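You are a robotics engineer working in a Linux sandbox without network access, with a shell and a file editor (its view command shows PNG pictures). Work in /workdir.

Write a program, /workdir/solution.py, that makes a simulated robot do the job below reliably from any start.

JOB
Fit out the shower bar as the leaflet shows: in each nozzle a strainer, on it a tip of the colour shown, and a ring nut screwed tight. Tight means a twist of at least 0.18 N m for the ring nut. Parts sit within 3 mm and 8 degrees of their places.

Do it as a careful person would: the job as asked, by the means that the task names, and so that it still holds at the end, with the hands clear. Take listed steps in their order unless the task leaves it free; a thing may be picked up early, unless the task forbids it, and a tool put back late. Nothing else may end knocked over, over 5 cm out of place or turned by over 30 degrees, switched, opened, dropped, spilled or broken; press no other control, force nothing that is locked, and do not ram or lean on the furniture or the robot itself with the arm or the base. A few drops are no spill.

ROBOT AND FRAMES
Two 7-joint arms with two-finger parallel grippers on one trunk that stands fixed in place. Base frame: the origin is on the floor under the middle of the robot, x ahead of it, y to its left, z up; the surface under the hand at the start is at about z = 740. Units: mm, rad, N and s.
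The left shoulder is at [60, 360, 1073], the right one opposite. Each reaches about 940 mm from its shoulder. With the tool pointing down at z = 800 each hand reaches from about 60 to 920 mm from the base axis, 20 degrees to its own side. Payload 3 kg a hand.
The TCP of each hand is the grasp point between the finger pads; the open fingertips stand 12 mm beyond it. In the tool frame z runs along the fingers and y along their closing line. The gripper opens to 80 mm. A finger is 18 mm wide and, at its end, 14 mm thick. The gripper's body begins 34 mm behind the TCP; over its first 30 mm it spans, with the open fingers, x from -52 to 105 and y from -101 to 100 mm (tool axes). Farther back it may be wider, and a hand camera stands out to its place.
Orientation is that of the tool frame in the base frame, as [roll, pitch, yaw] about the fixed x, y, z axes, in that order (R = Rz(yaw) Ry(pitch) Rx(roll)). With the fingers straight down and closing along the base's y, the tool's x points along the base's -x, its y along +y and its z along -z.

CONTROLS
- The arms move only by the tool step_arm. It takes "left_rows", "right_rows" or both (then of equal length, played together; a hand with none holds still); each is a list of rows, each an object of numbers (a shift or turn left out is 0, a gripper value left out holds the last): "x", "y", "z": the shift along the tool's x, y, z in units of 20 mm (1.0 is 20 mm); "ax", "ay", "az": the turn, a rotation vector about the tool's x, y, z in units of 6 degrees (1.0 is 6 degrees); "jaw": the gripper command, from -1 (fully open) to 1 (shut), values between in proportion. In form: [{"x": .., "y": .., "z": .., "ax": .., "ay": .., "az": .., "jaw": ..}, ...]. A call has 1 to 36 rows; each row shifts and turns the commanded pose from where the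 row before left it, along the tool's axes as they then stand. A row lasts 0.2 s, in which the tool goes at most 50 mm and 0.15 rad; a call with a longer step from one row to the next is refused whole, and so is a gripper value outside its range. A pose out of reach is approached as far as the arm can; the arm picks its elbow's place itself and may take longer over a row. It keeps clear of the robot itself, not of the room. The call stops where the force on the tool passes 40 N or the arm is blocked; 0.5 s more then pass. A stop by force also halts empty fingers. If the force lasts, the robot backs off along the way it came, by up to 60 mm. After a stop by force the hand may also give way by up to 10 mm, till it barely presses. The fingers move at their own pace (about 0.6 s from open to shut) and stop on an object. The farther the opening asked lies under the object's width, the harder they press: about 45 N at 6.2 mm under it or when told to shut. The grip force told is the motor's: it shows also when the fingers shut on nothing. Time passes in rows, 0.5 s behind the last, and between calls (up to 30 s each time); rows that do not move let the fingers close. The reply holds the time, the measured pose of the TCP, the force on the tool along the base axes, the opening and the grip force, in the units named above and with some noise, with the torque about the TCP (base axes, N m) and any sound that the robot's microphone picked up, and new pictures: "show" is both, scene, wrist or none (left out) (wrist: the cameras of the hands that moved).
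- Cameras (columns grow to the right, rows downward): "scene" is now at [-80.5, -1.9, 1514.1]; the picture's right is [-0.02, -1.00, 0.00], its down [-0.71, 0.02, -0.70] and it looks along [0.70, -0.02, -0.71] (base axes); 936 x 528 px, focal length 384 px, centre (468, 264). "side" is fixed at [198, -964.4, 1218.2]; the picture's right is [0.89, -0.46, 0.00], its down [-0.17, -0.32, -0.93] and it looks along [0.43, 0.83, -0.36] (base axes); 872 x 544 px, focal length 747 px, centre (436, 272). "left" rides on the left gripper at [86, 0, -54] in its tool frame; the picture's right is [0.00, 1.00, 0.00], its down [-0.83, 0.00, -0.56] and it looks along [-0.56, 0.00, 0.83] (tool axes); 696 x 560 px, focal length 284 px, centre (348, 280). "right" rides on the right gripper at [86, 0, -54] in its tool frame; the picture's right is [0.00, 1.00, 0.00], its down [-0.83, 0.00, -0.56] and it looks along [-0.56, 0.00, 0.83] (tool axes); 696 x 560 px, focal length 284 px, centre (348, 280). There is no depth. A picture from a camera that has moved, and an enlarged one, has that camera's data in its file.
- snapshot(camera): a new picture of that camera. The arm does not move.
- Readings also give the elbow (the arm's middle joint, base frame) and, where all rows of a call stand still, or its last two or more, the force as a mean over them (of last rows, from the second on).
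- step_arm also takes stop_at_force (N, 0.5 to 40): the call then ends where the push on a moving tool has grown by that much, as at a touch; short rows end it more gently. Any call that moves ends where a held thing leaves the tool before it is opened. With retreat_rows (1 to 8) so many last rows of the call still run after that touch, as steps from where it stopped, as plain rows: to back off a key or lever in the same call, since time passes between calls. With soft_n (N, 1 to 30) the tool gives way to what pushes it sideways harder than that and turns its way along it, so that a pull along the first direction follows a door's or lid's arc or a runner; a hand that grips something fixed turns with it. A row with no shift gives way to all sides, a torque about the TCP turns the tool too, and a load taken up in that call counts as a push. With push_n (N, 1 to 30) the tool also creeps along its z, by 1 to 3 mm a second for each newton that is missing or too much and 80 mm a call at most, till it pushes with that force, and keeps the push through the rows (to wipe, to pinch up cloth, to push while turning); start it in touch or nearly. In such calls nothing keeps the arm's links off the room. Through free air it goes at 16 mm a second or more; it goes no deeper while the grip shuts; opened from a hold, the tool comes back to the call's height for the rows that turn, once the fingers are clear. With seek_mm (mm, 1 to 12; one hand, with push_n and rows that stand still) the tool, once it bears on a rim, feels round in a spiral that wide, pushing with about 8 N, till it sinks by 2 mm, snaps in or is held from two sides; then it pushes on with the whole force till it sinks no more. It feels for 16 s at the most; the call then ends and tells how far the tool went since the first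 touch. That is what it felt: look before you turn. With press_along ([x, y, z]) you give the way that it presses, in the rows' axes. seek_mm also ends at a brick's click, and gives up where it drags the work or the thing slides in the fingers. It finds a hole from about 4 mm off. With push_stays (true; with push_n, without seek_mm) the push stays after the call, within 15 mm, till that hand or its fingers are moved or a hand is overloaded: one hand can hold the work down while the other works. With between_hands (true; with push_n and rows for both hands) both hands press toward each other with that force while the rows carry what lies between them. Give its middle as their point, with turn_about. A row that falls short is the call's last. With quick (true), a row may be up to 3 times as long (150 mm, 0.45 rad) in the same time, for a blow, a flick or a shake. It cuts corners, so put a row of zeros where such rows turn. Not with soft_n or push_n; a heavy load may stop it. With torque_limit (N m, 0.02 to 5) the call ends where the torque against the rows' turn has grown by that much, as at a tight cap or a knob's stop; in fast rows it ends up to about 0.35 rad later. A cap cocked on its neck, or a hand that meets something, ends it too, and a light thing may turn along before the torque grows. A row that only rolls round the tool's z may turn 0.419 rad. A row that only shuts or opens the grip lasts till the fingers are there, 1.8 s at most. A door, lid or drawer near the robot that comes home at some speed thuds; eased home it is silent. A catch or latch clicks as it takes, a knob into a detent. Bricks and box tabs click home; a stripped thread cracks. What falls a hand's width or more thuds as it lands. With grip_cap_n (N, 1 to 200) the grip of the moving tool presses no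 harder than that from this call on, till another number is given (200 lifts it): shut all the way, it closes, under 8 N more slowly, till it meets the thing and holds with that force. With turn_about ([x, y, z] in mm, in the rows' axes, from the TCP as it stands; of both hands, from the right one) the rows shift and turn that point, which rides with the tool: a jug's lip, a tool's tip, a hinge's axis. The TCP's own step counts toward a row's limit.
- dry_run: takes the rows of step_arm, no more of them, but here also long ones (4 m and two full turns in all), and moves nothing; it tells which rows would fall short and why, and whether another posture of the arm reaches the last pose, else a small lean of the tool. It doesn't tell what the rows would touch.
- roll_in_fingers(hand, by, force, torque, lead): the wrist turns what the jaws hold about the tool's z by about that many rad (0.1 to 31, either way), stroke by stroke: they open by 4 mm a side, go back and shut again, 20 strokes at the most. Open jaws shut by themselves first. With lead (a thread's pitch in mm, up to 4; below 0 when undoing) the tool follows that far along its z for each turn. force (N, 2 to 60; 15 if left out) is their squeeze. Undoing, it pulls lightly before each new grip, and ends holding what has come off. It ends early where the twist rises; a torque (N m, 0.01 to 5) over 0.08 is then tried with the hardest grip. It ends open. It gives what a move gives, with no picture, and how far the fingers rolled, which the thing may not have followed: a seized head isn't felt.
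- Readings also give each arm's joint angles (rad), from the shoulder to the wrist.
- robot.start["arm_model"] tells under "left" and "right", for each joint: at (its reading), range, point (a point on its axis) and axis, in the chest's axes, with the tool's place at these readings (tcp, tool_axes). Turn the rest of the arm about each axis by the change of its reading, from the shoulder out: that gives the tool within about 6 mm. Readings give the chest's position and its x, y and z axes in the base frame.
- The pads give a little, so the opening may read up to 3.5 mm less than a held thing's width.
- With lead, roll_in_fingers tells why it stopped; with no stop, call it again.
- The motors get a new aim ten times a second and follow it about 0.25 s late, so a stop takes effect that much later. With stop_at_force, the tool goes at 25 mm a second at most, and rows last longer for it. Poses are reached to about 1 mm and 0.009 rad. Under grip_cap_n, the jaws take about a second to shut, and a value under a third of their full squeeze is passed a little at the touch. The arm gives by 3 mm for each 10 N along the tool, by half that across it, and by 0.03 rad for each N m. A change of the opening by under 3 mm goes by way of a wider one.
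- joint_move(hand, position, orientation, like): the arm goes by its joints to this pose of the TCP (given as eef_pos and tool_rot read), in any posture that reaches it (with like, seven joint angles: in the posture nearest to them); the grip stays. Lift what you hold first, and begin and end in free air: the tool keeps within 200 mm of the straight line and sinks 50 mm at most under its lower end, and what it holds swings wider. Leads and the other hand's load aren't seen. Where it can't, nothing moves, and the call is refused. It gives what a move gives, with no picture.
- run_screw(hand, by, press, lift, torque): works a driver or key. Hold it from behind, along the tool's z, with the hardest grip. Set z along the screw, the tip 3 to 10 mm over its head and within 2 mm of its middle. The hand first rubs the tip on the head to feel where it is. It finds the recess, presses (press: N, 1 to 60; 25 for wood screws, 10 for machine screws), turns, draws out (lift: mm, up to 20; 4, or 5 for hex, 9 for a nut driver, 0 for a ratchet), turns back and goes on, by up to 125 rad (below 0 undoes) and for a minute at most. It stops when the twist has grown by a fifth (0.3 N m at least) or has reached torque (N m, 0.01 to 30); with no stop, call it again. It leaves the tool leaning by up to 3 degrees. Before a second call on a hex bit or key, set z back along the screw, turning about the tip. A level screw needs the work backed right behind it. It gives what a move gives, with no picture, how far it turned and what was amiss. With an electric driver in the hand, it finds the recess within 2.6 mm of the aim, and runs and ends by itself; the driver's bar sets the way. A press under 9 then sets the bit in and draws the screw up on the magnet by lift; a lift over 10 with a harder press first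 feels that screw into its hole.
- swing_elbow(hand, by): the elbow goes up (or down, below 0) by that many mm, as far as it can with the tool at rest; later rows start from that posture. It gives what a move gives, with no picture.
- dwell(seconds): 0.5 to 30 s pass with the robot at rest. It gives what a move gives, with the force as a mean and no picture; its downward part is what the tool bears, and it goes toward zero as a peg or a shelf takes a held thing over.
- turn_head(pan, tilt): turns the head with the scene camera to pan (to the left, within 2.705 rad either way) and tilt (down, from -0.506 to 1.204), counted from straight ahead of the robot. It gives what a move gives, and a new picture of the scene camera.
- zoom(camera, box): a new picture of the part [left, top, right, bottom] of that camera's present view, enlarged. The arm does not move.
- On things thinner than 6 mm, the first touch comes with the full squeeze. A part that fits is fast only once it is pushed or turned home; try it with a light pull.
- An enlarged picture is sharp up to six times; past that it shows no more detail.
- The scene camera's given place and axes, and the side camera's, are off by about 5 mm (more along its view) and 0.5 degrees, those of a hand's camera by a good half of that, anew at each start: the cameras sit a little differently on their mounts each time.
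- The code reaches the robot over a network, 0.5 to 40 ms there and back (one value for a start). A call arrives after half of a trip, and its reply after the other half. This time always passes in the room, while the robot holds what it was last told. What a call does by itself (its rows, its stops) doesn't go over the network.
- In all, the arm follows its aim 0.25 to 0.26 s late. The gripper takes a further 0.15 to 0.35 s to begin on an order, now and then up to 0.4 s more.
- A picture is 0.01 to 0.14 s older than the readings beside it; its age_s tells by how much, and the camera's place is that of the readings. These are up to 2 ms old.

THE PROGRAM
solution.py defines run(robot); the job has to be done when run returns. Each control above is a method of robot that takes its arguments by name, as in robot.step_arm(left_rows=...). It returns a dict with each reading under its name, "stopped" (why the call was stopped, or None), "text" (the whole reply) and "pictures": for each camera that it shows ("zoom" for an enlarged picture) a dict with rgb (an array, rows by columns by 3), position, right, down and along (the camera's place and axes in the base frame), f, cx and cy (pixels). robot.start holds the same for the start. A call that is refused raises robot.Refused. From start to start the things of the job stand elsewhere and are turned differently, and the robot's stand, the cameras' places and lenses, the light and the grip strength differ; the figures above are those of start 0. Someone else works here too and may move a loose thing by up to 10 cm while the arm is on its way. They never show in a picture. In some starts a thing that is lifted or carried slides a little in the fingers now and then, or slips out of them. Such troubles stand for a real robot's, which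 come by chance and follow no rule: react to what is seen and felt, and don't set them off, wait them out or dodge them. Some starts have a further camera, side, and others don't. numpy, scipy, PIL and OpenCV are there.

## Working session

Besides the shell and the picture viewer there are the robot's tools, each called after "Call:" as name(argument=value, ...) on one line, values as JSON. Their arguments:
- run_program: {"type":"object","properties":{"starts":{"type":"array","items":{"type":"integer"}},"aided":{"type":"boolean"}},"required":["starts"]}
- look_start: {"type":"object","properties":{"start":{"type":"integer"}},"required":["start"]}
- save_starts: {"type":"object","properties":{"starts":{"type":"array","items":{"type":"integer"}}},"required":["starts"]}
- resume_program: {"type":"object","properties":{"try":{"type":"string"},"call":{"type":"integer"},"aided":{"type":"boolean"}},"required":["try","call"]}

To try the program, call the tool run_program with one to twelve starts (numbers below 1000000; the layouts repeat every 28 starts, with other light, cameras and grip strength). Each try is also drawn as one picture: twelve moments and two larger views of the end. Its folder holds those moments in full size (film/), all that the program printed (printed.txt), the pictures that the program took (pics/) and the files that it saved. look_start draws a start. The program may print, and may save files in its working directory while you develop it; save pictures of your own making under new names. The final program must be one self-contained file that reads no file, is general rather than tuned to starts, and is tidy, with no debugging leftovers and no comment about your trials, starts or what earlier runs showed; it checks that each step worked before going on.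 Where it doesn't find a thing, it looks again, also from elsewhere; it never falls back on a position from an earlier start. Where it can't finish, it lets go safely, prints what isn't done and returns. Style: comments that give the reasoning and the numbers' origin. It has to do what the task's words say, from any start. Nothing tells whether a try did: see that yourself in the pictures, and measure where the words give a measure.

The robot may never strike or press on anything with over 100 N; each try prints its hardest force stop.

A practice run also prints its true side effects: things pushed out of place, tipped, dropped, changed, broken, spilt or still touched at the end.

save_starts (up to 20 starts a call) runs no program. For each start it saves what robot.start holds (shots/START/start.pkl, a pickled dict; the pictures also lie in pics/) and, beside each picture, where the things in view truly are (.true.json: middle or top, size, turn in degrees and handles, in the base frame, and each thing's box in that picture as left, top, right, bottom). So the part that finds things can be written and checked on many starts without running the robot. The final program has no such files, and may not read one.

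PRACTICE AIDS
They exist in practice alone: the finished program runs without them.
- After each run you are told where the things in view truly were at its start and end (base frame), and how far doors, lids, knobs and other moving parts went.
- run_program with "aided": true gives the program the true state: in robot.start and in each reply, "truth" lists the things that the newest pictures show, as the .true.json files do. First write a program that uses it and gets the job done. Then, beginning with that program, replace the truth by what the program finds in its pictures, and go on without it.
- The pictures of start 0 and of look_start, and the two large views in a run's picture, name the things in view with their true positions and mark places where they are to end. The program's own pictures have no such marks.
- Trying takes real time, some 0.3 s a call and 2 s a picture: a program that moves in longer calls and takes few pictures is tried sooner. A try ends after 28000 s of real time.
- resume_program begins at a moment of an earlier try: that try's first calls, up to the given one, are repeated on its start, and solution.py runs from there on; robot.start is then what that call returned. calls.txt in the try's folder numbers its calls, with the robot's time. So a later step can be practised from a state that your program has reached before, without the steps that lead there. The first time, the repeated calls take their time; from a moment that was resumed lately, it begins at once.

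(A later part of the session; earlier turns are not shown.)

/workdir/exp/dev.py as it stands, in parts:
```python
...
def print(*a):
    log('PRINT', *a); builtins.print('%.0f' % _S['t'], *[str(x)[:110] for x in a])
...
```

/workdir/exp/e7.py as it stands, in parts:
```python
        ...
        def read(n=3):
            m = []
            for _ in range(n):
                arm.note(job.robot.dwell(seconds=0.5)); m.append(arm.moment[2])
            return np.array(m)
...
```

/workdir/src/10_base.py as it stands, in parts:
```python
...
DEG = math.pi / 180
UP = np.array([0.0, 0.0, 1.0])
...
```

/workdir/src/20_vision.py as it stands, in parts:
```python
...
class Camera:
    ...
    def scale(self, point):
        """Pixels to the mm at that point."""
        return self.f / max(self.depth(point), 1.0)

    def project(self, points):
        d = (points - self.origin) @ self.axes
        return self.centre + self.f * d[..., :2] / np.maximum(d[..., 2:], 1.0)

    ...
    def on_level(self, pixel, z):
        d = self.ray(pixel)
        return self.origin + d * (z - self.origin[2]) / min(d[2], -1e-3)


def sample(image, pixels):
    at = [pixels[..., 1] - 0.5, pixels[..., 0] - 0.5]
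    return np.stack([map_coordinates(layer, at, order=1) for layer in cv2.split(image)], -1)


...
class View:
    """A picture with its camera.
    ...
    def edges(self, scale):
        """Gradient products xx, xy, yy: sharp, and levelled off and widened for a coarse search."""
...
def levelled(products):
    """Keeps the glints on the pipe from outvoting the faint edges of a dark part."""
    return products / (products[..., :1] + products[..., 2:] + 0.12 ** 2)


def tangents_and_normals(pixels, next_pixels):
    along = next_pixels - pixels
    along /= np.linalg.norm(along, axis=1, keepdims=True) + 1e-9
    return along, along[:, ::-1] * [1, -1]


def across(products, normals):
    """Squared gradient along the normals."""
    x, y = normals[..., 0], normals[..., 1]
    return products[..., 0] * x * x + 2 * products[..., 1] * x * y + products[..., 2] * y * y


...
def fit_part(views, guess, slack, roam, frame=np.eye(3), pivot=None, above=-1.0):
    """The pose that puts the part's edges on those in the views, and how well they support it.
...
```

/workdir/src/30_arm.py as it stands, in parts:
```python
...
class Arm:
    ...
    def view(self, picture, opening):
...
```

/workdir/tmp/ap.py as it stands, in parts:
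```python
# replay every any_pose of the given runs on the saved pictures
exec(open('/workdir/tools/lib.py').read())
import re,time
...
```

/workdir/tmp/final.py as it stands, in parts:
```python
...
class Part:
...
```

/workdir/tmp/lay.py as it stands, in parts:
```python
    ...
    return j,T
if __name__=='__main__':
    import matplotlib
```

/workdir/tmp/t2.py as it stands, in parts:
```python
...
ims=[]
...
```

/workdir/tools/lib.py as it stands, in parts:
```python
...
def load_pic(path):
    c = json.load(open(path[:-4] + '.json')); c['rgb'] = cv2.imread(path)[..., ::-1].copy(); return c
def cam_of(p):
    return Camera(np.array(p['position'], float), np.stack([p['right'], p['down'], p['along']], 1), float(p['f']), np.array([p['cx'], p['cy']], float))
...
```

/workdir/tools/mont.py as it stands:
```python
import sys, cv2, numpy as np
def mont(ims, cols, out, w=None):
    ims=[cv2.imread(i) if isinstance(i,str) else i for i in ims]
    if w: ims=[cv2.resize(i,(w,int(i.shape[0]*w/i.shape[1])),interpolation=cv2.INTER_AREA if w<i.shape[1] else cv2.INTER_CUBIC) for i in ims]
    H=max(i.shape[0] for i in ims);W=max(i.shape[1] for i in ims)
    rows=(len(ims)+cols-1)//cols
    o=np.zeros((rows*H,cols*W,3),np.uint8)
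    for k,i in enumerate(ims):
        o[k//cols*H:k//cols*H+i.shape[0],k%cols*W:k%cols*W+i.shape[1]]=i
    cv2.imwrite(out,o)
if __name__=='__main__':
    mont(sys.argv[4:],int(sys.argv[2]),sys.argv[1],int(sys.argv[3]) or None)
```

```bash
cd /workdir && cat > tools/calls.py <<'E'
import sys
L=[l.split() for l in open(sys.argv[1]+'/calls.txt')]
import glob,os
pics=sorted(os.path.basename(p)[:-4] for p in glob.glob(sys.argv[1]+'/pics/*.png') if not os.path.basename(p).startswith('000'))
pics.sort(key=lambda p:int(p.split('_')[0]))
lo,hi=(int(sys.argv[2]),int(sys.argv[3])) if len(sys.argv)>2 else (0,9999)
t0=0;out=[];k=0
for n,t,_,name in L:
    t=float(t)
    if name in('zoom','snapshot'):
        s='\n[%s %.0fs %s]'%(n,t,pics[k]); k+=1
    else: s='%.1f'%(t-t0) if name=='step_arm' else name+'%.1f'%(t-t0)
    t0=t
    if lo<=int(n)<=hi: out.append(s)
print(' '.join(out))
E
python3 tools/calls.py runs/035_start14 56 400
```

```text
[56 57s 065_zoom] 
[57 58s 066_zoom] 3.4 1.5 3.4 0.7 
[62 66s 072_right] 1.8 
[64 68s 075_right] 3.0 2.1 0.9 
[68 74s 080_left] 2.4 0.7 3.1 
[72 81s 085_right] 2.9 
[74 84s 087_right] 3.0 2.1 1.3 
[78 90s 092_left] 2.4 0.9 
[81 93s 096_left] 2.6 1.5 
[84 97s 100_right] 1.8 
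[86 99s 102_right] 2.8 
[88 102s 104_right] 1.6 1.3 
[91 105s 108_left] 1.8 
[93 107s 110_left] 1.8 1.3 
[96 110s 114_left] 1.6 3.5 1.3 
[100 116s 119_right] 1.8 
[102 118s 121_right] 3.6 0.9 2.1 1.2 
[107 126s 127_left] 2.4 0.9 3.3 0.9 
[112 133s 133_right] 4.9 0.9 2.1 1.9 
[117 143s 139_zoom] 2.6 2.3 
[120 148s 143_zoom] 6.1 2.1 
[123 156s 147_zoom] 3.0 1.9 
[126 161s 150_zoom] 11.2 2.9 2.7 1.8 
[131 180s 156_left] swing_elbow1.4 1.5 
[134 182s 160_zoom] 1.2 0.7 2.1 0.7 0.7 0.7 1.7 
[142 190s 168_zoom] 1.4 2.8 1.9 
[146 196s 173_zoom] 0.8 0.7 0.8 1.6 2.1 1.2 1.3 9.2 2.7 2.1 
[157 219s 186_left] 1.6 
[159 220s 188_zoom] 1.2 2.5 1.5 0.5 1.8 2.3 2.9 0.9 
[168 234s 198_zoom] 3.0 1.9 
[171 239s 201_zoom] 4.7 2.9 2.1 
[175 249s 206_zoom] 2.9 2.1 
[178 254s 209_zoom] 10.0 1.7 
[181 265s 213_left] 1.6 
[183 267s 215_zoom] 1.2 2.2 1.9 
[187 272s 219_zoom] 1.5 1.3 3.0 1.7 
[192 280s 225_zoom] 1.2 0.7 0.7 1.7 2.4 1.1 1.3 1.9 3.3 0.9 
[203 295s 237_left] 1.6 
[205 297s 239_zoom] 1.2 2.1 2.7 
[209 303s 243_zoom] 1.4 2.1 1.9 
[213 308s 247_zoom] 1.4 4.5 1.2 1.3 
[218 316s 253_zoom] 2.6 
[220 319s 255_left] 1.6 
[222 321s 257_zoom] 1.2 0.7 2.1 0.7 1.9 
[228 327s 263_zoom] 1.4 2.3 1.5 
[232 332s 268_zoom] 1.5 4.5 1.4 1.3 
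[237 341s 273_zoom] 1.8 2.5 
[240 345s 276_zoom] 2.7 2.3 
[243 350s 280_zoom] 3.3 2.4 
[246 356s 283_left] 1.5 
[248 358s 285_zoom] 1.3 2.1 0.7 1.7 
[253 363s 290_zoom] 1.4 2.5 1.7 
[257 369s 295_zoom] 1.4 4.5 1.4 1.3 
[262 378s 300_zoom] 3.6 1.3 0.7 3.3 1.5 
[268 388s 306_right] 1.4 
[270 390s 309_zoom] 1.3 0.7 2.1 0.7 1.9 
[276 396s 315_zoom] 1.4 3.4 0.9 
[280 402s 319_zoom] 1.5 0.7 4.5 1.1 1.3 
[286 411s 326_zoom] 3.6 
[288 415s 328_right] 1.6 
[290 416s 330_zoom] 1.2 2.1 0.7 0.7 1.9 
[296 423s 336_zoom] 1.5 3.4 0.9 
[300 429s 340_zoom] 1.5 4.5 1.1 1.3 
[305 437s 346_zoom] 2.6 
[307 440s 348_right] 1.6 
[309 441s 350_zoom] 1.2 2.1 0.7 0.7 2.3 
[315 448s 356_zoom] 1.4 2.0 dwell2.0 dwell2.5 1.0 0.7 1.7 
[323 460s 365_right] 4.7 2.1 1.5 
[327 468s 369_left] 1.6 
[329 469s 371_zoom] 1.2 2.1 1.9 
[333 475s 375_zoom] 1.4 2.9 1.0 
[337 480s 379_zoom] 1.4 2.1 1.1 1.3 
[342 486s 385_zoom] 12.0 1.1 0.7 3.3 3.3 
[348 506s 391_right] 1.7 
[350 508s 393_zoom] 1.4 3.3 3.3 1.5 
[355 517s 399_zoom] 3.4 1.5 
[358 522s 402_zoom] 11.5 2.6 
[361 536s 406_right] 1.5 
[363 538s 408_zoom] 1.3 2.1 0.7 0.7 1.7 
[369 544s 414_zoom] 1.4 3.4 1.7 
[373 551s 418_zoom] 0.9 1.7 2.1 0.9 1.3 4.6 2.5 0.7 2.1 1.9 
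[384 570s 430_zoom] 2.7 2.1 
[387 574s 433_zoom] 2.9 
[389 577s 435_left] 4.7 1.7 0.7 3.7 1.3 
[395 589s 441_zoom] 3.4 1.5 
[398 594s 444_zoom] 22.0 1.3
```

View /workdir/runs/035_start14/film.png

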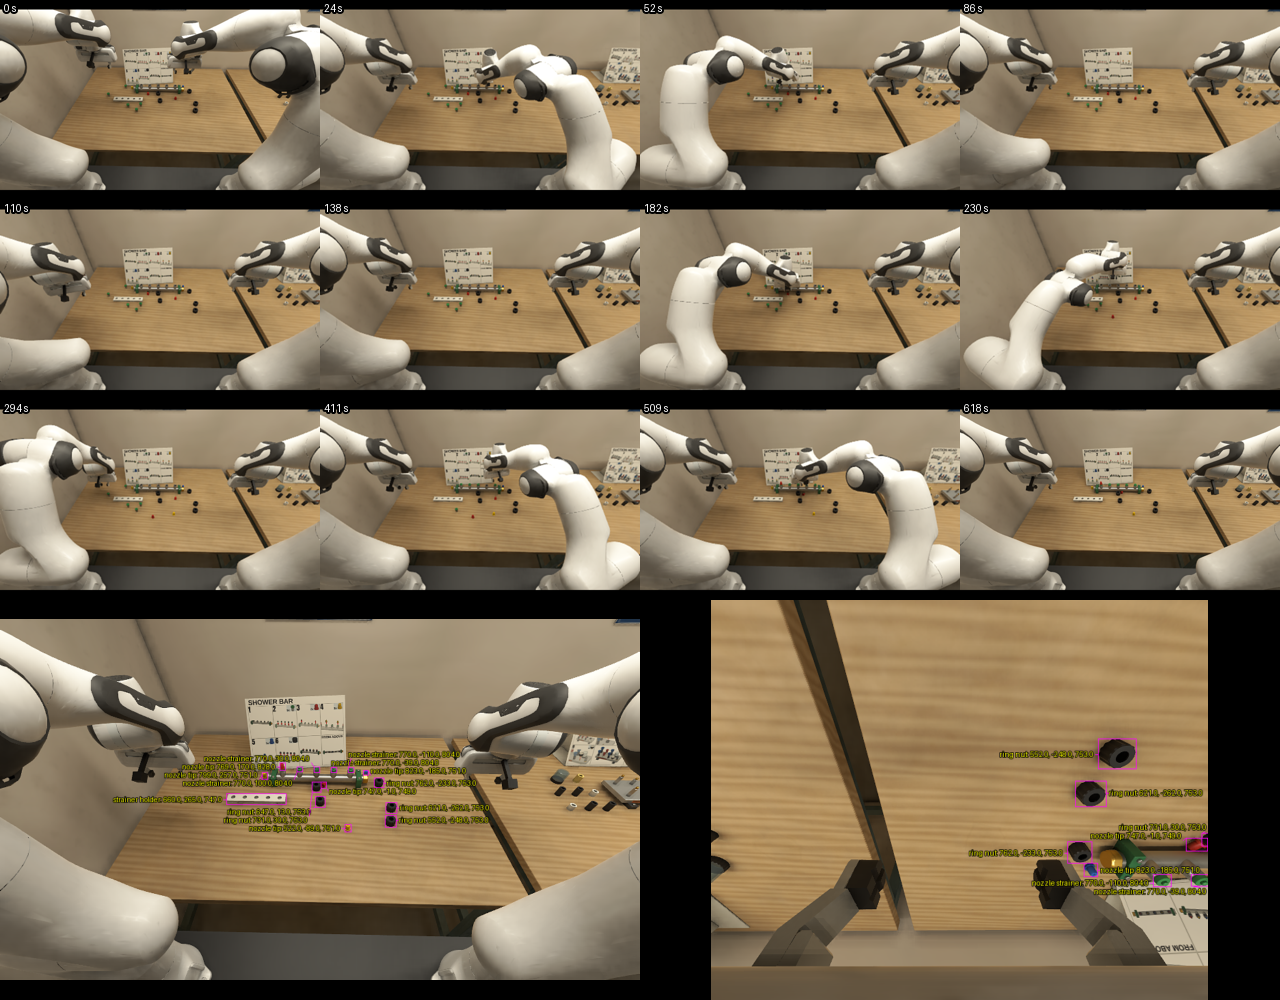

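```bash
cd /workdir && P=runs/035_start14/pics; python3 tools/mont.py tmp/v.jpg 4 440 $P/133_right.png $P/139_zoom.png $P/143_zoom.png $P/147_zoom.png $P/150_zoom.png $P/156_left.png $P/160_zoom.png $P/168_zoom.png $P/186_left.png $P/188_zoom.png $P/198_zoom.png $P/201_zoom.png $P/206_zoom.png $P/209_zoom.png $P/213_left.png $P/215_zoom.png; for n in 186_left 188_zoom 198_zoom 213_left 215_zoom 219_zoom; do cat $P/$n.json; echo; done
```

```text
{"position": [715.2, 57.2, 916.6], "right": [0.0005, 1.0, 0.0043], "down": [0.8268, -0.0028, 0.5626], "along": [0.5626, 0.0032, -0.8268], "f": 283.6, "cx": 348.0, "cy": 280.0, "age_s": 0.036}
{"position": [714.9, 59.0, 854.0], "right": [0.0005, 1.0, 0.0058], "down": [0.8237, -0.0038, 0.5671], "along": [0.5671, 0.0044, -0.8237], "f": 1115.3, "cx": 346.0, "cy": 221.0, "age_s": 0.039}
{"position": [749.5, 138.9, 919.5], "right": [0.9221, 0.3869, -0.0031], "down": [0.3458, -0.8204, 0.4556], "along": [0.1738, -0.4212, -0.8902], "f": 1102.9, "cx": 280.0, "cy": 256.7, "age_s": 0.027}
{"position": [714.8, 67.5, 918.4], "right": [-0.0096, 1.0, 0.0034], "down": [0.8319, 0.0061, 0.5549], "along": [0.5548, 0.0082, -0.8319], "f": 283.6, "cx": 348.0, "cy": 280.0, "age_s": 0.034}
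{"position": [715.5, 68.4, 854.1], "right": [-0.0088, 1.0, 0.0034], "down": [0.8319, 0.0054, 0.5549], "along": [0.5549, 0.0077, -0.8319], "f": 1109.1, "cx": 348.0, "cy": 211.6, "age_s": 0.034}
{"position": [715.1, 68.4, 820.1], "right": [-0.0008, 1.0, 0.0043], "down": [0.8326, -0.0017, 0.5539], "along": [0.5539, 0.004, -0.8326], "f": 858.3, "cx": 341.9, "cy": 40.9, "age_s": 0.039}
```

View /workdir/tmp/v.jpg

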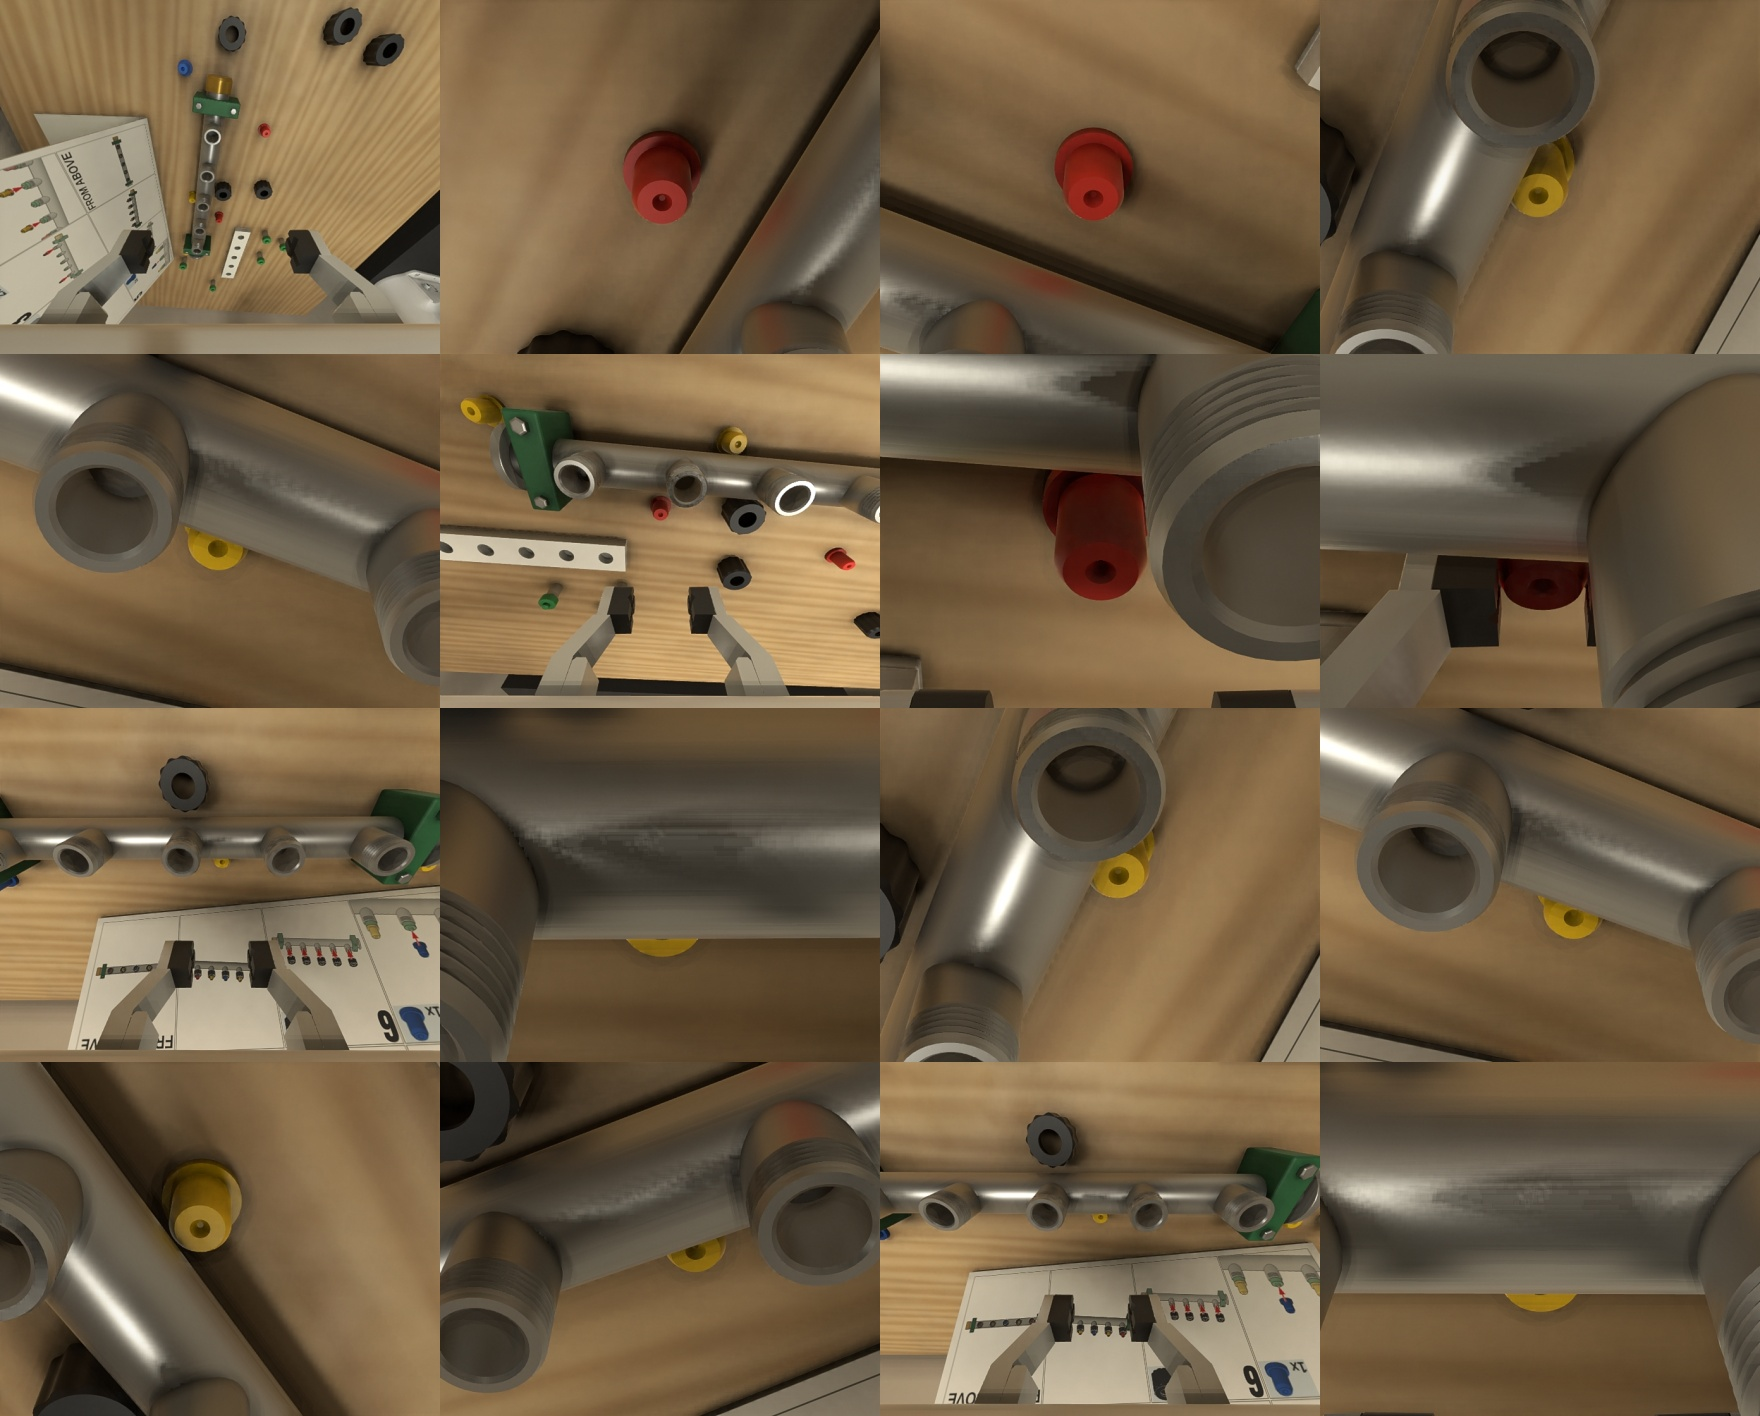

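```bash
cd /workdir && cat > tmp/probe.py <<'E'
def run(robot):
    t = robot.start['text']
    print('\n'.join(l for l in t.split('\n') if not l.startswith(('right_', 'chest', 'head'))))
E
cp tmp/probe.py solution.py
```

```text
(no output)
```

Call:
resume_program(try="runs/035_start14", call=161)

```text
start 14: the program ran to its end; ended at 224 s after 0 calls; force stops 0; side effects: none; picture: runs/036_start14/film.png
truly, at the start (base frame, mm): nozzle strainer middle [544.0, 182.0, 758.0], turned 144.0 degrees; nozzle tip middle [727.0, 114.0, 751.0], turned -11.0 degrees; nozzle strainer middle [598.0, 158.0, 758.0], turned -118.0 degrees; nozzle tip middle [799.0, 257.0, 751.0], turned 18.0 degrees; nozzle strainer middle [586.0, 252.0, 758.0], turned -23.0 degrees; nozzle tip middle [823.0, -185.0, 751.0], turned 47.0 degrees; nozzle strainer middle [700.0, 432.0, 758.0], turned 24.0 degrees; nozzle strainer middle [803.0, 312.0, 758.0], turned -75.0 degrees; nozzle tip middle [679.0, -112.0, 751.0], turned -48.0 degrees; ring nut middle [762.0, -233.0, 753.0], turned 107.0 degrees; ring nut middle [647.0, 13.0, 753.0], turned 49.0 degrees; ring nut middle [621.0, -262.0, 753.0], turned 137.0 degrees; ring nut middle [552.0, -248.0, 753.0], turned -10.0 degrees; ring nut middle [731.0, 30.0, 753.0], turned -34.0 degrees; strainer holder middle [660.0, 265.0, 747.0], turned -90.0 degrees; leaflet middle [955.0, 117.0, 873.0], turned -83.0 degrees
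truly, at the end (base frame, mm): nozzle strainer middle [544.0, 182.0, 758.0], turned 144.0 degrees; nozzle tip middle [492.0, 61.0, 751.0], turned -16.0 degrees; nozzle strainer middle [598.0, 158.0, 758.0], turned -118.0 degrees; nozzle tip middle [799.0, 257.0, 751.0], turned 18.0 degrees; nozzle strainer middle [586.0, 252.0, 758.0], turned -23.0 degrees; nozzle tip middle [823.0, -185.0, 751.0], turned 47.0 degrees; nozzle strainer middle [700.0, 432.0, 758.0], turned 24.0 degrees; nozzle strainer middle [803.0, 312.0, 758.0], turned -75.0 degrees; nozzle tip middle [679.0, -112.0, 751.0], turned -48.0 degrees; ring nut middle [762.0, -233.0, 753.0], turned 107.0 degrees; ring nut middle [647.0, 13.0, 753.0], turned 49.0 degrees; ring nut middle [621.0, -262.0, 753.0], turned 137.0 degrees; ring nut middle [552.0, -248.0, 753.0], turned -10.0 degrees; ring nut middle [731.0, 30.0, 753.0], turned -34.0 degrees; leaflet middle [955.0, 117.0, 873.0], turned -83.0 degrees; strainer holder middle [660.0, 265.0, 747.0], turned -90.0 degrees
t: 224.2
left_eef_pos: [800.6, 58.4, 761.9]
left_tool_rot: [-3.138, -0.005, 3.135]
left_wrist_force: [30.6, -13.2, -9.0]
left_moment: [0.3, 1.19, -0.4]
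left_gripper_width: 29.8
left_grip_force: 0.1
left_joint angles: [0.424, 1.428, -0.12, 0.527, 0.133, 1.192, 0.351]
left_elbow: [358.5, 237.8, 1038.2]
left joints allow a turn about the tool's z of: [4.014, -1.745]
stopped in row 8 (left hand): the force on the tool changed by as much as was asked; the commanded pose now lies on the row's line, as far along as the tool got
```

Call:
resume_program(try="runs/035_start14", call=162)

```text
start 14: the program ran to its end; ended at 226 s after 0 calls; force stops 1, the hardest at 115 N; side effects: none; picture: runs/037_start14/film.png
truly, at the start (base frame, mm): nozzle strainer middle [544.0, 182.0, 758.0], turned 144.0 degrees; nozzle tip middle [727.0, 114.0, 751.0], turned -11.0 degrees; nozzle strainer middle [598.0, 158.0, 758.0], turned -118.0 degrees; nozzle tip middle [799.0, 257.0, 751.0], turned 18.0 degrees; nozzle strainer middle [586.0, 252.0, 758.0], turned -23.0 degrees; nozzle tip middle [823.0, -185.0, 751.0], turned 47.0 degrees; nozzle strainer middle [700.0, 432.0, 758.0], turned 24.0 degrees; nozzle strainer middle [803.0, 312.0, 758.0], turned -75.0 degrees; nozzle tip middle [679.0, -112.0, 751.0], turned -48.0 degrees; ring nut middle [762.0, -233.0, 753.0], turned 107.0 degrees; ring nut middle [647.0, 13.0, 753.0], turned 49.0 degrees; ring nut middle [621.0, -262.0, 753.0], turned 137.0 degrees; ring nut middle [552.0, -248.0, 753.0], turned -10.0 degrees; ring nut middle [731.0, 30.0, 753.0], turned -34.0 degrees; strainer holder middle [660.0, 265.0, 747.0], turned -90.0 degrees; leaflet middle [955.0, 117.0, 873.0], turned -83.0 degrees
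truly, at the end (base frame, mm): nozzle strainer middle [544.0, 182.0, 758.0], turned 144.0 degrees; nozzle tip middle [492.0, 61.0, 751.0], turned -16.0 degrees; nozzle strainer middle [598.0, 158.0, 758.0], turned -118.0 degrees; nozzle strainer middle [586.0, 252.0, 758.0], turned -23.0 degrees; nozzle tip middle [823.0, -185.0, 751.0], turned 47.0 degrees; nozzle strainer middle [700.0, 432.0, 758.0], turned 24.0 degrees; nozzle tip middle [794.0, 59.0, 751.0], turned -171.0 degrees; nozzle strainer middle [803.0, 312.0, 758.0], turned -75.0 degrees; nozzle tip middle [679.0, -112.0, 751.0], turned -48.0 degrees; ring nut middle [762.0, -233.0, 753.0], turned 107.0 degrees; ring nut middle [647.0, 13.0, 753.0], turned 49.0 degrees; ring nut middle [621.0, -262.0, 753.0], turned 137.0 degrees; ring nut middle [552.0, -248.0, 753.0], turned -10.0 degrees; ring nut middle [731.0, 30.0, 753.0], turned -34.0 degrees; leaflet middle [955.0, 117.0, 873.0], turned -83.0 degrees; strainer holder middle [660.0, 265.0, 747.0], turned -90.0 degrees
t: 225.7
left_eef_pos: [798.8, 65.4, 766.9]
left_tool_rot: [3.126, -0.037, -3.138]
left_wrist_force: [126.6, -42.0, -59.1]
left_mean force: [35.45, -15.72, -10.46]
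left_moment: [1.48, 3.38, -0.45]
left_gripper_width: 30.0
left_grip_force: 0.1
left_joint angles: [0.412, 1.44, -0.108, 0.48, 0.113, 1.262, 0.361]
left_elbow: [361.5, 241.4, 1030.2]
left joints allow a turn about the tool's z of: [4.014, -1.745]
stops so far: 1, the hardest at 115 N
stopped in row 1 (left hand): the force on the tool passed its limit at 115 N (the readings are from after the stop); the commanded pose is now the measured one
```

Call:
resume_program(try="runs/035_start14", call=164)

```text
start 14: the program ran to its end; ended at 228 s after 0 calls; force stops 3, the hardest at 115 N; side effects: none; picture: runs/038_start14/film.png
truly, at the start (base frame, mm): nozzle strainer middle [544.0, 182.0, 758.0], turned 144.0 degrees; nozzle tip middle [727.0, 114.0, 751.0], turned -11.0 degrees; nozzle strainer middle [598.0, 158.0, 758.0], turned -118.0 degrees; nozzle tip middle [799.0, 257.0, 751.0], turned 18.0 degrees; nozzle strainer middle [586.0, 252.0, 758.0], turned -23.0 degrees; nozzle tip middle [823.0, -185.0, 751.0], turned 47.0 degrees; nozzle strainer middle [700.0, 432.0, 758.0], turned 24.0 degrees; nozzle strainer middle [803.0, 312.0, 758.0], turned -75.0 degrees; nozzle tip middle [679.0, -112.0, 751.0], turned -48.0 degrees; ring nut middle [762.0, -233.0, 753.0], turned 107.0 degrees; ring nut middle [647.0, 13.0, 753.0], turned 49.0 degrees; ring nut middle [621.0, -262.0, 753.0], turned 137.0 degrees; ring nut middle [552.0, -248.0, 753.0], turned -10.0 degrees; ring nut middle [731.0, 30.0, 753.0], turned -34.0 degrees; strainer holder middle [660.0, 265.0, 747.0], turned -90.0 degrees; leaflet middle [955.0, 117.0, 873.0], turned -83.0 degrees
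truly, at the end (base frame, mm): nozzle strainer middle [544.0, 182.0, 758.0], turned 144.0 degrees; nozzle tip middle [492.0, 61.0, 751.0], turned -16.0 degrees; nozzle strainer middle [598.0, 158.0, 758.0], turned -118.0 degrees; nozzle tip middle [799.0, 257.0, 751.0], turned 18.0 degrees; nozzle strainer middle [586.0, 252.0, 758.0], turned -23.0 degrees; nozzle tip middle [823.0, -185.0, 751.0], turned 47.0 degrees; nozzle strainer middle [700.0, 432.0, 758.0], turned 24.0 degrees; nozzle tip middle [794.0, 68.0, 751.0], turned -177.0 degrees; nozzle strainer middle [803.0, 312.0, 758.0], turned -75.0 degrees; nozzle tip middle [679.0, -112.0, 751.0], turned -48.0 degrees; ring nut middle [762.0, -233.0, 753.0], turned 107.0 degrees; ring nut middle [647.0, 13.0, 753.0], turned 49.0 degrees; ring nut middle [621.0, -262.0, 753.0], turned 137.0 degrees; ring nut middle [552.0, -248.0, 753.0], turned -10.0 degrees; ring nut middle [731.0, 30.0, 753.0], turned -34.0 degrees; leaflet middle [955.0, 117.0, 873.0], turned -83.0 degrees
t: 228.0
left_eef_pos: [795.9, 66.8, 779.8]
left_tool_rot: [3.134, -0.038, -3.14]
left_wrist_force: [2.7, -0.9, -0.7]
left_moment: [-0.02, -0.07, -0.04]
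left_gripper_width: 29.7
left_grip_force: 0.1
left_joint angles: [0.419, 1.346, -0.112, 0.627, 0.124, 1.21, 0.349]
left_elbow: [360.5, 237.8, 1065.2]
left joints allow a turn about the tool's z of: [4.014, -1.745]
stops so far: 3, the hardest at 115 N
stopped in row 2 (left hand): the force on the tool passed its limit at 40 N (the readings are from after the stop); the commanded pose is now the measured one
```

```bash
cd /workdir && cat src/*.py > solution.py; python3 tools/calls.py runs/035_start16 480 1100; echo; python3 tools/calls.py runs/035_start19 400 1100
```

```text
2.1 1.4 3.3 3.3 1.8 
[485 644s 533_zoom] 2.5 2.3 0.7 1.7 1.9 1.1 1.5 0.8 0.7 3.3 1.7 1.2 1.6 0.7 0.8 0.7 0.7 0.7 1.8 2.2 1.4 0.7 0.7 1.7 1.2 1.2 1.1 1.1 1.2 1.1 1.1 1.1 1.2 1.3 3.3 1.0 
[522 693s 572_zoom] 2.5 2.3 0.8 0.7 0.7 1.6 3.1 1.9 1.5 0.8 3.3 1.7 1.3 1.8 1.1 1.5 1.5 1.1 0.8 1.6 1.1 1.2 1.1 1.1 1.1 1.2 1.1 1.3 2.9 
[552 737s 603_zoom] 3.6 2.2 
[555 742s 606_right] 1.6 
[557 744s 608_zoom] 1.3 0.7 2.2 1.5 
[562 750s 613_zoom] 1.5 3.3 
[565 755s 616_zoom] 1.5 0.7 0.8 7.7 0.9 1.2 1.3 
[573 769s 625_zoom] 1.0 3.3 3.4 0.7 
[578 777s 630_zoom] 2.3 0.7 0.8 0.7 0.7 0.7 2.3 7.7 1.8 3.4 3.3 2.9 0.8 0.7 0.7 0.7 0.8 1.5 7.5 1.9 3.3 3.3 2.9 0.8 1.9 7.6 2.0 3.3 3.3 3.0 0.7 0.7 0.7 0.8 0.7 1.5 5.5 1.5 0.7 1.6 1.1 1.2 1.9 1.1 1.1 1.1 1.2 1.1 1.9 1.1 1.1 1.1 1.9 1.1 1.9 1.3 1.1 1.1 1.3 3.4 3.3 1.7 
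[641 898s 696_zoom] 2.5 2.3 1.7 1.9 1.1 1.7 0.8 0.7 0.7 0.8 3.1 1.7 1.1 1.7 0.7 0.8 0.7 0.7 0.7 0.8 1.7 1.9 1.4 0.7 1.8 1.2 1.1 1.1 1.1 1.2 1.1 1.1 1.1 1.2 1.3 3.3 
[678 946s 734_zoom] 2.6 2.3 0.8 1.6 2.3 1.1 1.6 0.7 0.7 0.8 3.1 1.9 1.1 1.6 0.7 0.8 1.5 1.1 1.1 0.7 0.8 1.6 1.1 1.1 1.2 1.1 1.1 1.1 1.2 1.4 1.3 2.5 
[711 990s 767_zoom] 2.5 2.3 0.7 0.8 0.7 1.6 2.0 1.8 1.5 3.1 2.5 1.9 1.7 0.8 0.7 0.7 0.7 1.6 1.8 1.1 0.7 1.6 1.2 1.1 1.1 1.1 1.2 1.1 1.1 1.1 1.2 2.4 1.3 3.3 
[746 1040s 803_zoom] 2.6 2.3 1.1 2.4 1.1 1.7 0.7 0.8 0.7 3.1 1.7 1.2 1.7 1.1 1.6 1.8 1.2 0.7 1.6 1.1 1.2 1.1 1.1 1.1 1.2 1.1 1.1 1.6 1.3 3.3 
[777 1085s 835_zoom] 3.6 3.3 0.8 
[781 1092s 839_right] 1.6 
[783 1094s 841_zoom] 1.4 0.7 2.1 0.7 0.8 0.7 0.7 0.8 1.5 
[793 1103s 851_zoom] 1.5 2.9 
[796 1108s 855_zoom] 1.5 0.8 0.7 7.7 1.1 1.2 1.3 
[804 1122s 863_zoom] 3.6 3.3 
[807 1129s 866_zoom] 2.3 0.8 1.7 7.5 1.4 3.4 3.3 2.9 0.9 0.7 1.6 7.5 1.1 3.4 3.3 2.9 1.7 5.0 1.6 0.8 0.7 1.6 1.1 1.2 1.1 1.1 1.2 1.1 1.1 1.1 1.1 1.2 1.4 1.3 3.4 3.3 1.3 
[845 1207s 905_zoom] 3.7 3.3 0.9 
[849 1215s 909_right] 1.6 
[851 1217s 911_zoom] 1.3 2.1 0.7 1.4 
[856 1222s 916_zoom] 1.5 2.8 
[859 1227s 919_zoom] 1.5 7.7 1.3 0.9 1.4 
[865 1239s 926_zoom] 3.1 
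[867 1243s 928_zoom] 2.2 0.8 0.7 0.7 0.7 0.8 1.5 3.5 1.5 3.3 1.5 1.5 3.5 1.9 3.4 1.6 1.5 3.5 1.8 3.4 1.3 1.5 3.8 1.1 3.3 1.3 0.8 0.7 0.7 0.7 0.8 1.7 3.5 1.6 3.3 1.3 0.8 1.5 3.5 1.6 3.4 1.3 0.7 0.7 2.0 1.0 1.2 0.7 0.7 1.6 1.2 1.1 1.3 1.1 1.1 1.1 1.2 1.1 1.1 1.2 1.1 1.3 1.1 1.1 1.1 1.2 1.3 2.9 
[936 1353s 998_zoom] 4.5 1.4 0.8 1.3 1.1 2.1 1.8 1.7 
[945 1367s 1007_left] 1.6 
[947 1369s 1009_zoom] 1.3 0.7 2.1 0.8 1.3 
[953 1375s 1016_zoom] 1.5 3.2 2.3 
[957 1382s 1020_zoom] 1.5 0.8 7.7 0.9 1.6 1.4 
[964 1396s 1027_zoom] 2.3 1.5 
[967 1400s 1030_zoom] 2.4 0.8 1.7 3.3 1.4 1.8 1.9 1.3 0.7 1.6 3.3 1.3 1.7 2.0 1.3 0.7 0.8 1.7 3.3 1.6 1.7 1.9 1.3 0.8 0.7 1.5 3.4 1.5 1.7 1.9 1.4 0.7 0.7 1.6 3.3 1.1 1.9 2.0 1.3 0.7 0.8 1.7 3.3 1.2 1.7 1.9 1.4 0.7 0.7 0.7 1.9 3.3 1.4 1.9 1.3 1.6 1.2 1.1 1.1 1.1 1.4 2.1 1.3 
[1031 1501s 1095_zoom] 2.5 2.3 1.6 1.9 1.2 1.7 0.7 3.0 1.7 1.3 1.7 0.8 1.5 2.7 1.6 1.7 0.7 0.8 0.7 0.7 1.6 1.2 1.1 1.1 1.1 1.2 1.1 1.3 1.4 1.3 1.9 1.8 
[1064 1548s 1129_zoom] 2.7 1.5 1.1

1.8 4.8 1.1 0.7 1.7 1.1 1.1 1.1 1.1 1.2 1.1 1.1 1.1 1.1 1.2 1.1 1.1 1.1 1.2 1.1 1.1 1.1 1.5 1.3 2.3 2.5 2.8 0.9 
[428 607s 474_zoom] 4.6 1.9 
[431 613s 477_left] 1.6 
[433 615s 479_zoom] 1.3 0.7 2.1 0.8 0.7 0.9 0.7 1.6 
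[442 624s 489_zoom] 1.4 2.6 
[445 628s 492_zoom] 1.5 0.7 7.7 1.5 1.1 1.3 
[452 642s 499_zoom] 3.1 1.7 
[455 646s 502_zoom] 2.3 0.7 2.4 7.6 1.1 2.7 2.9 3.0 1.5 0.7 0.7 0.7 2.1 8.2 2.2 2.7 3.0 2.9 1.5 0.7 0.8 2.4 5.3 1.1 0.7 0.8 0.7 1.6 1.1 1.3 1.1 1.1 1.1 1.2 1.1 1.1 1.2 1.1 1.3 2.7 2.9 2.6 
[498 730s 547_zoom] 2.5 2.3 1.6 2.3 1.9 1.5 0.7 2.5 1.8 1.1 1.6 0.7 1.7 1.1 1.4 0.8 1.4 1.1 1.1 1.1 1.2 1.1 1.1 1.1 1.2 1.1 1.1 1.1 1.1 1.2 1.1 1.1 1.1 1.2 1.1 1.3 3.1 
[536 782s 587_zoom] 2.5 2.3 0.7 0.7 1.7 2.3 1.5 1.8 2.7 1.7 1.1 1.6 0.8 2.0 1.9 1.6 0.7 1.6 1.2 1.1 1.1 1.1 1.2 1.1 1.1 1.1 1.3 3.0 
[565 824s 617_zoom] 2.5 2.4 0.7 1.6 2.0 1.6 1.5 0.7 0.7 2.6 1.7 1.1 1.6 0.8 1.8 1.5 1.1 0.7 1.7 1.1 1.1 1.1 1.1 1.2 1.1 1.1 1.1 1.2 1.1 1.3 3.1 
[597 868s 650_zoom] 2.5 2.3 1.7 2.3 1.6 1.5 2.6 1.7 1.1 1.6 0.8 2.2 1.5 1.4 0.7 1.7 1.1 1.1 1.1 1.2 1.1 1.1 1.1 1.1 1.4 2.9 
[624 909s 678_zoom] 6.0 2.3 0.7 2.3 
[629 920s 683_right] swing_elbow1.3 1.5 
[632 923s 686_zoom] 1.3 2.1 0.7 0.7 0.8 1.1 
[639 930s 693_zoom] 1.4 3.4 0.7 
[643 935s 697_zoom] 1.5 7.7 1.1 0.9 1.4 
[649 948s 703_zoom] 0.9 3.3 3.5 0.9 
[654 956s 709_zoom] 2.4 0.7 1.5 8.3 2.7 3.3 3.4 2.9 0.7 0.7 2.3 8.2 2.2 3.3 3.4 2.9 0.7 0.7 2.2 4.8 1.1 0.7 0.8 0.7 0.7 1.6 1.1 1.2 1.1 1.1 1.1 1.2 1.1 1.1 1.1 1.1 1.5 1.3 3.3 3.4 1.1 
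[696 1041s 752_zoom] 2.6 2.3 1.6 2.7 2.1 1.6 2.5 1.7 1.3 1.7 0.7 2.3 1.8 1.1 0.8 1.4 1.1 1.2 1.1 1.1 1.1 1.1 1.1 1.2 1.1 1.6 1.3 3.4 0.7 
[726 1086s 783_zoom] 2.5 2.3 0.7 1.7 1.9 1.6 1.5 2.5 1.8 1.1 1.6 0.7 1.9 2.1 1.4 0.7 1.8 1.2 1.1 1.1 1.1 1.1 1.2 1.3 3.3 0.7 
[753 1126s 811_zoom] 2.5 2.3 1.6 2.0 0.9 1.5 2.7 1.8 1.1 1.6 0.7 0.8 0.7 2.0 2.3 1.1 0.8 1.6 1.1 1.1 1.2 1.1 1.1 1.1 1.1 1.9 1.3 3.3 1.2 
[783 1170s 841_zoom] 5.2 3.3 2.9 
[787 1182s 846_right] 1.6 
[789 1183s 848_zoom] 1.3 0.7 2.2 0.7 1.1 
[795 1189s 854_zoom] 1.5 3.3 1.5 
[799 1195s 858_zoom] 1.5 0.7 0.9 7.7 1.0 0.9 1.3 
[807 1209s 866_zoom] 0.9 3.4 3.3 0.7 
[812 1218s 871_zoom] 2.4 0.7 1.9 7.5 1.8 3.3 3.4 3.0 0.7 0.7 1.9 8.3 1.9 3.3 3.3 3.0 0.7 0.7 1.5 4.6 1.4 0.7 1.6 1.2 1.1 1.1 1.1 1.1 1.2 1.1 1.1 1.3 1.1 1.1 1.1 1.2 1.8 1.2 1.1 1.1 2.2 1.3 3.3 3.4 1.1 
[858 1307s 919_zoom] 5.4 3.3 1.5 1.9 2.2 
[864 1322s 925_left] 1.6 
[866 1323s 927_zoom] 1.3 2.1 1.7 
[870 1328s 931_zoom] 1.5 2.7 
[873 1332s 934_zoom] 1.5 7.7 0.9 1.1 1.3 
[879 1345s 940_zoom] 0.9 2.5 2.3 
[883 1351s 944_zoom] 2.4 0.8 2.4 8.3 1.8 2.3 2.7 2.7 2.6 0.7 2.3 7.5 1.5 2.4 2.5 2.7 2.5 0.8 1.9 4.9 1.1 0.8 1.6 1.1 1.1 1.1 1.2 1.1 1.9 1.1 1.1 1.9 2.1 3.3 2.7 2.1 
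[920 1432s 982_zoom] 4.0 2.1
```

```bash
cd /workdir && cat > tools/ribs.py <<'E'
"""ribs.py RUN x ymid pic... : rib angles of the nut in view"""
exec(open('/workdir/tools/lib.py').read())
def rib_curve(view, nut):
    products = levelled(view.edges(view.camera.scale(nut.middle))[0])
    x, y, _ = view.camera.origin - nut.foot
    around = math.atan2(y, x) + np.append(np.arange(-70, 70, 2), np.arange(-140, 140, 2)) * DEG
    heights = np.repeat([0.7, 23.6], [70, 140])
    def outline(at, angle):
        r = 17.7 + 0.63 * np.cos(12 * (at - angle))
        return view.camera.project(nut.foot + np.stack([r * np.cos(at), r * np.sin(at), heights], 1))
    def support(angle):
        pixels = outline(around, angle)
        along, normals = tangents_and_normals(pixels, outline(around + 0.002, angle))
        found = sample(products, pixels)
        return (across(found, normals) - across(found, along)).sum()
    return np.array([support(a) for a in np.arange(30) * DEG])
def nut_in(path, x, ymid):
    p = load_pic(path); v = View(p['rgb'], cam_of(p), np.zeros(3))
    spot = v.camera.on_level(v.size / 2, 812)
    i = round((spot[1] - ymid) / 70)
    nut = Part('black', np.array([x, ymid + 70 * i, 800.]), UP)
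    seen, s = fit_part([v], nut, (5, 5, 3, .02, .02, 0), 8)
    seen, s = fit_part([v], seen, (1, 1, 2, .02, .02, 0), 2)
    return v, i + 3, seen, s
if __name__ == '__main__':
    run, x, ymid = sys.argv[1], float(sys.argv[2]), float(sys.argv[3]); ims = []; first = {}
    for n in sys.argv[4:]:
        v, i, seen, s = nut_in(f'{run}/pics/{n}_zoom.png', x, ymid)
        c = rib_curve(v, seen); a = c.argmax(); first.setdefault(i, a)
        print(n, 'nut', i, seen.foot, 's %.2f' % s, 'ribs', a, 'past', (first[i] - a) % 30, 'contrast %.0f %.0f' % (c.max(), c.min()))
        ims.append(np.clip(v.rgb[..., ::-1] * 1.6, 0, 255).astype(np.uint8))
    mont(ims, 6, 'tmp/v.jpg', 300)
E
python3 tools/calls.py runs/035_start16 420 486 | grep -o "\[.*\]" | tr '\n' ' '; python3 tools/calls.py runs/035_start19 370 430 | grep -o "\[.*\]" | tr '\n' ' '
```

```text
[429 533s 474_zoom] [433 539s 478_zoom] [443 555s 489_zoom] [447 563s 493_zoom] [485 644s 533_zoom] [374 510s 417_zoom] [378 515s 421_zoom] [428 607s 474_zoom] 
```

```bash
cd /workdir && python3 tools/ribs.py runs/035_start19 770 30 421 474 502 547 587 617 650 678 709 752 783 811 841 871 919 944 982; cp tmp/v.jpg tmp/v19.jpg; echo; python3 tools/ribs.py runs/035_start16 820 -120 493 533 572 603 630 696 734 767 803 835 866 905 928 998 1030 1095 1129
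```

```text
421 nut 5 [773.45 170.75 801.75] s 0.49 ribs 2 past 0 contrast 54 15
474 nut 5 [773.81 171.41 797.12] s 0.45 ribs 11 past 21 contrast 90 11
502 nut 3 [774.28  31.06 800.82] s 0.47 ribs 0 past 0 contrast 136 8
547 nut 3 [774.06  30.73 797.01] s 0.45 ribs 26 past 4 contrast 101 5
587 nut 3 [773.75  30.9  797.02] s 0.44 ribs 27 past 3 contrast 104 6
617 nut 3 [774.05  31.21 796.76] s 0.45 ribs 28 past 2 contrast 127 6
650 nut 3 [774.08  30.98 797.2 ] s 0.45 ribs 25 past 5 contrast 99 7
678 nut 3 [774.03  31.15 796.72] s 0.45 ribs 29 past 1 contrast 128 7
709 nut 1 [ 764.63 -110.59  801.73] s 0.45 ribs 29 past 0 contrast 108 11
752 nut 1 [ 764.84 -110.7   797.54] s 0.44 ribs 0 past 29 contrast 98 8
783 nut 1 [ 764.8  -110.57  797.79] s 0.44 ribs 0 past 29 contrast 104 5
811 nut 1 [ 764.99 -110.43  797.89] s 0.44 ribs 0 past 29 contrast 102 3
841 nut 1 [ 765.28 -109.91  798.34] s 0.45 ribs 10 past 19 contrast 116 6
871 nut 2 [765.53 -40.17 802.61] s 0.47 ribs 17 past 0 contrast 88 8
919 nut 2 [764.57 -40.67 797.6 ] s 0.40 ribs 27 past 20 contrast 120 15
944 nut 4 [774.44 102.86 800.11] s 0.46 ribs 6 past 0 contrast 67 17
982 nut 4 [773.86 101.16 796.98] s 0.45 ribs 24 past 12 contrast 101 3

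493 nut 1 [ 817.85 -261.13  802.95] s 0.47 ribs 29 past 0 contrast 81 5
533 nut 1 [ 817.35 -261.44  798.59] s 0.45 ribs 22 past 7 contrast 132 1
572 nut 1 [ 817.79 -261.    799.12] s 0.44 ribs 2 past 27 contrast 78 4
603 nut 1 [ 817.85 -261.13  798.87] s 0.43 ribs 3 past 26 contrast 79 7
630 nut 2 [ 817.38 -191.83  802.33] s 0.45 ribs 26 past 0 contrast 135 8
696 nut 2 [ 816.73 -192.13  798.05] s 0.42 ribs 25 past 1 contrast 78 9
734 nut 2 [ 816.88 -191.66  798.01] s 0.39 ribs 21 past 5 contrast 110 11
767 nut 2 [ 816.71 -191.88  797.95] s 0.40 ribs 23 past 3 contrast 88 7
803 nut 2 [ 816.55 -192.12  797.93] s 0.39 ribs 24 past 2 contrast 73 12
835 nut 2 [ 816.91 -191.92  798.1 ] s 0.41 ribs 22 past 4 contrast 89 10
866 nut 3 [ 818.12 -121.43  802.91] s 0.45 ribs 5 past 0 contrast 88 4
905 nut 3 [ 817.45 -121.58  798.49] s 0.41 ribs 16 past 19 contrast 103 8
928 nut 4 [818.08 -48.47 803.2 ] s 0.43 ribs 1 past 0 contrast 96 3
998 nut 4 [818.36 -48.   799.03] s 0.43 ribs 12 past 19 contrast 103 3
1030 nut 5 [818.42  23.77 798.18] s 0.42 ribs 3 past 0 contrast 124 4
1095 nut 5 [818.13  23.93 794.25] s 0.40 ribs 3 past 0 contrast 128 3
1129 nut 5 [818.2   23.58 794.51] s 0.43 ribs 11 past 22 contrast 119 -4
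```

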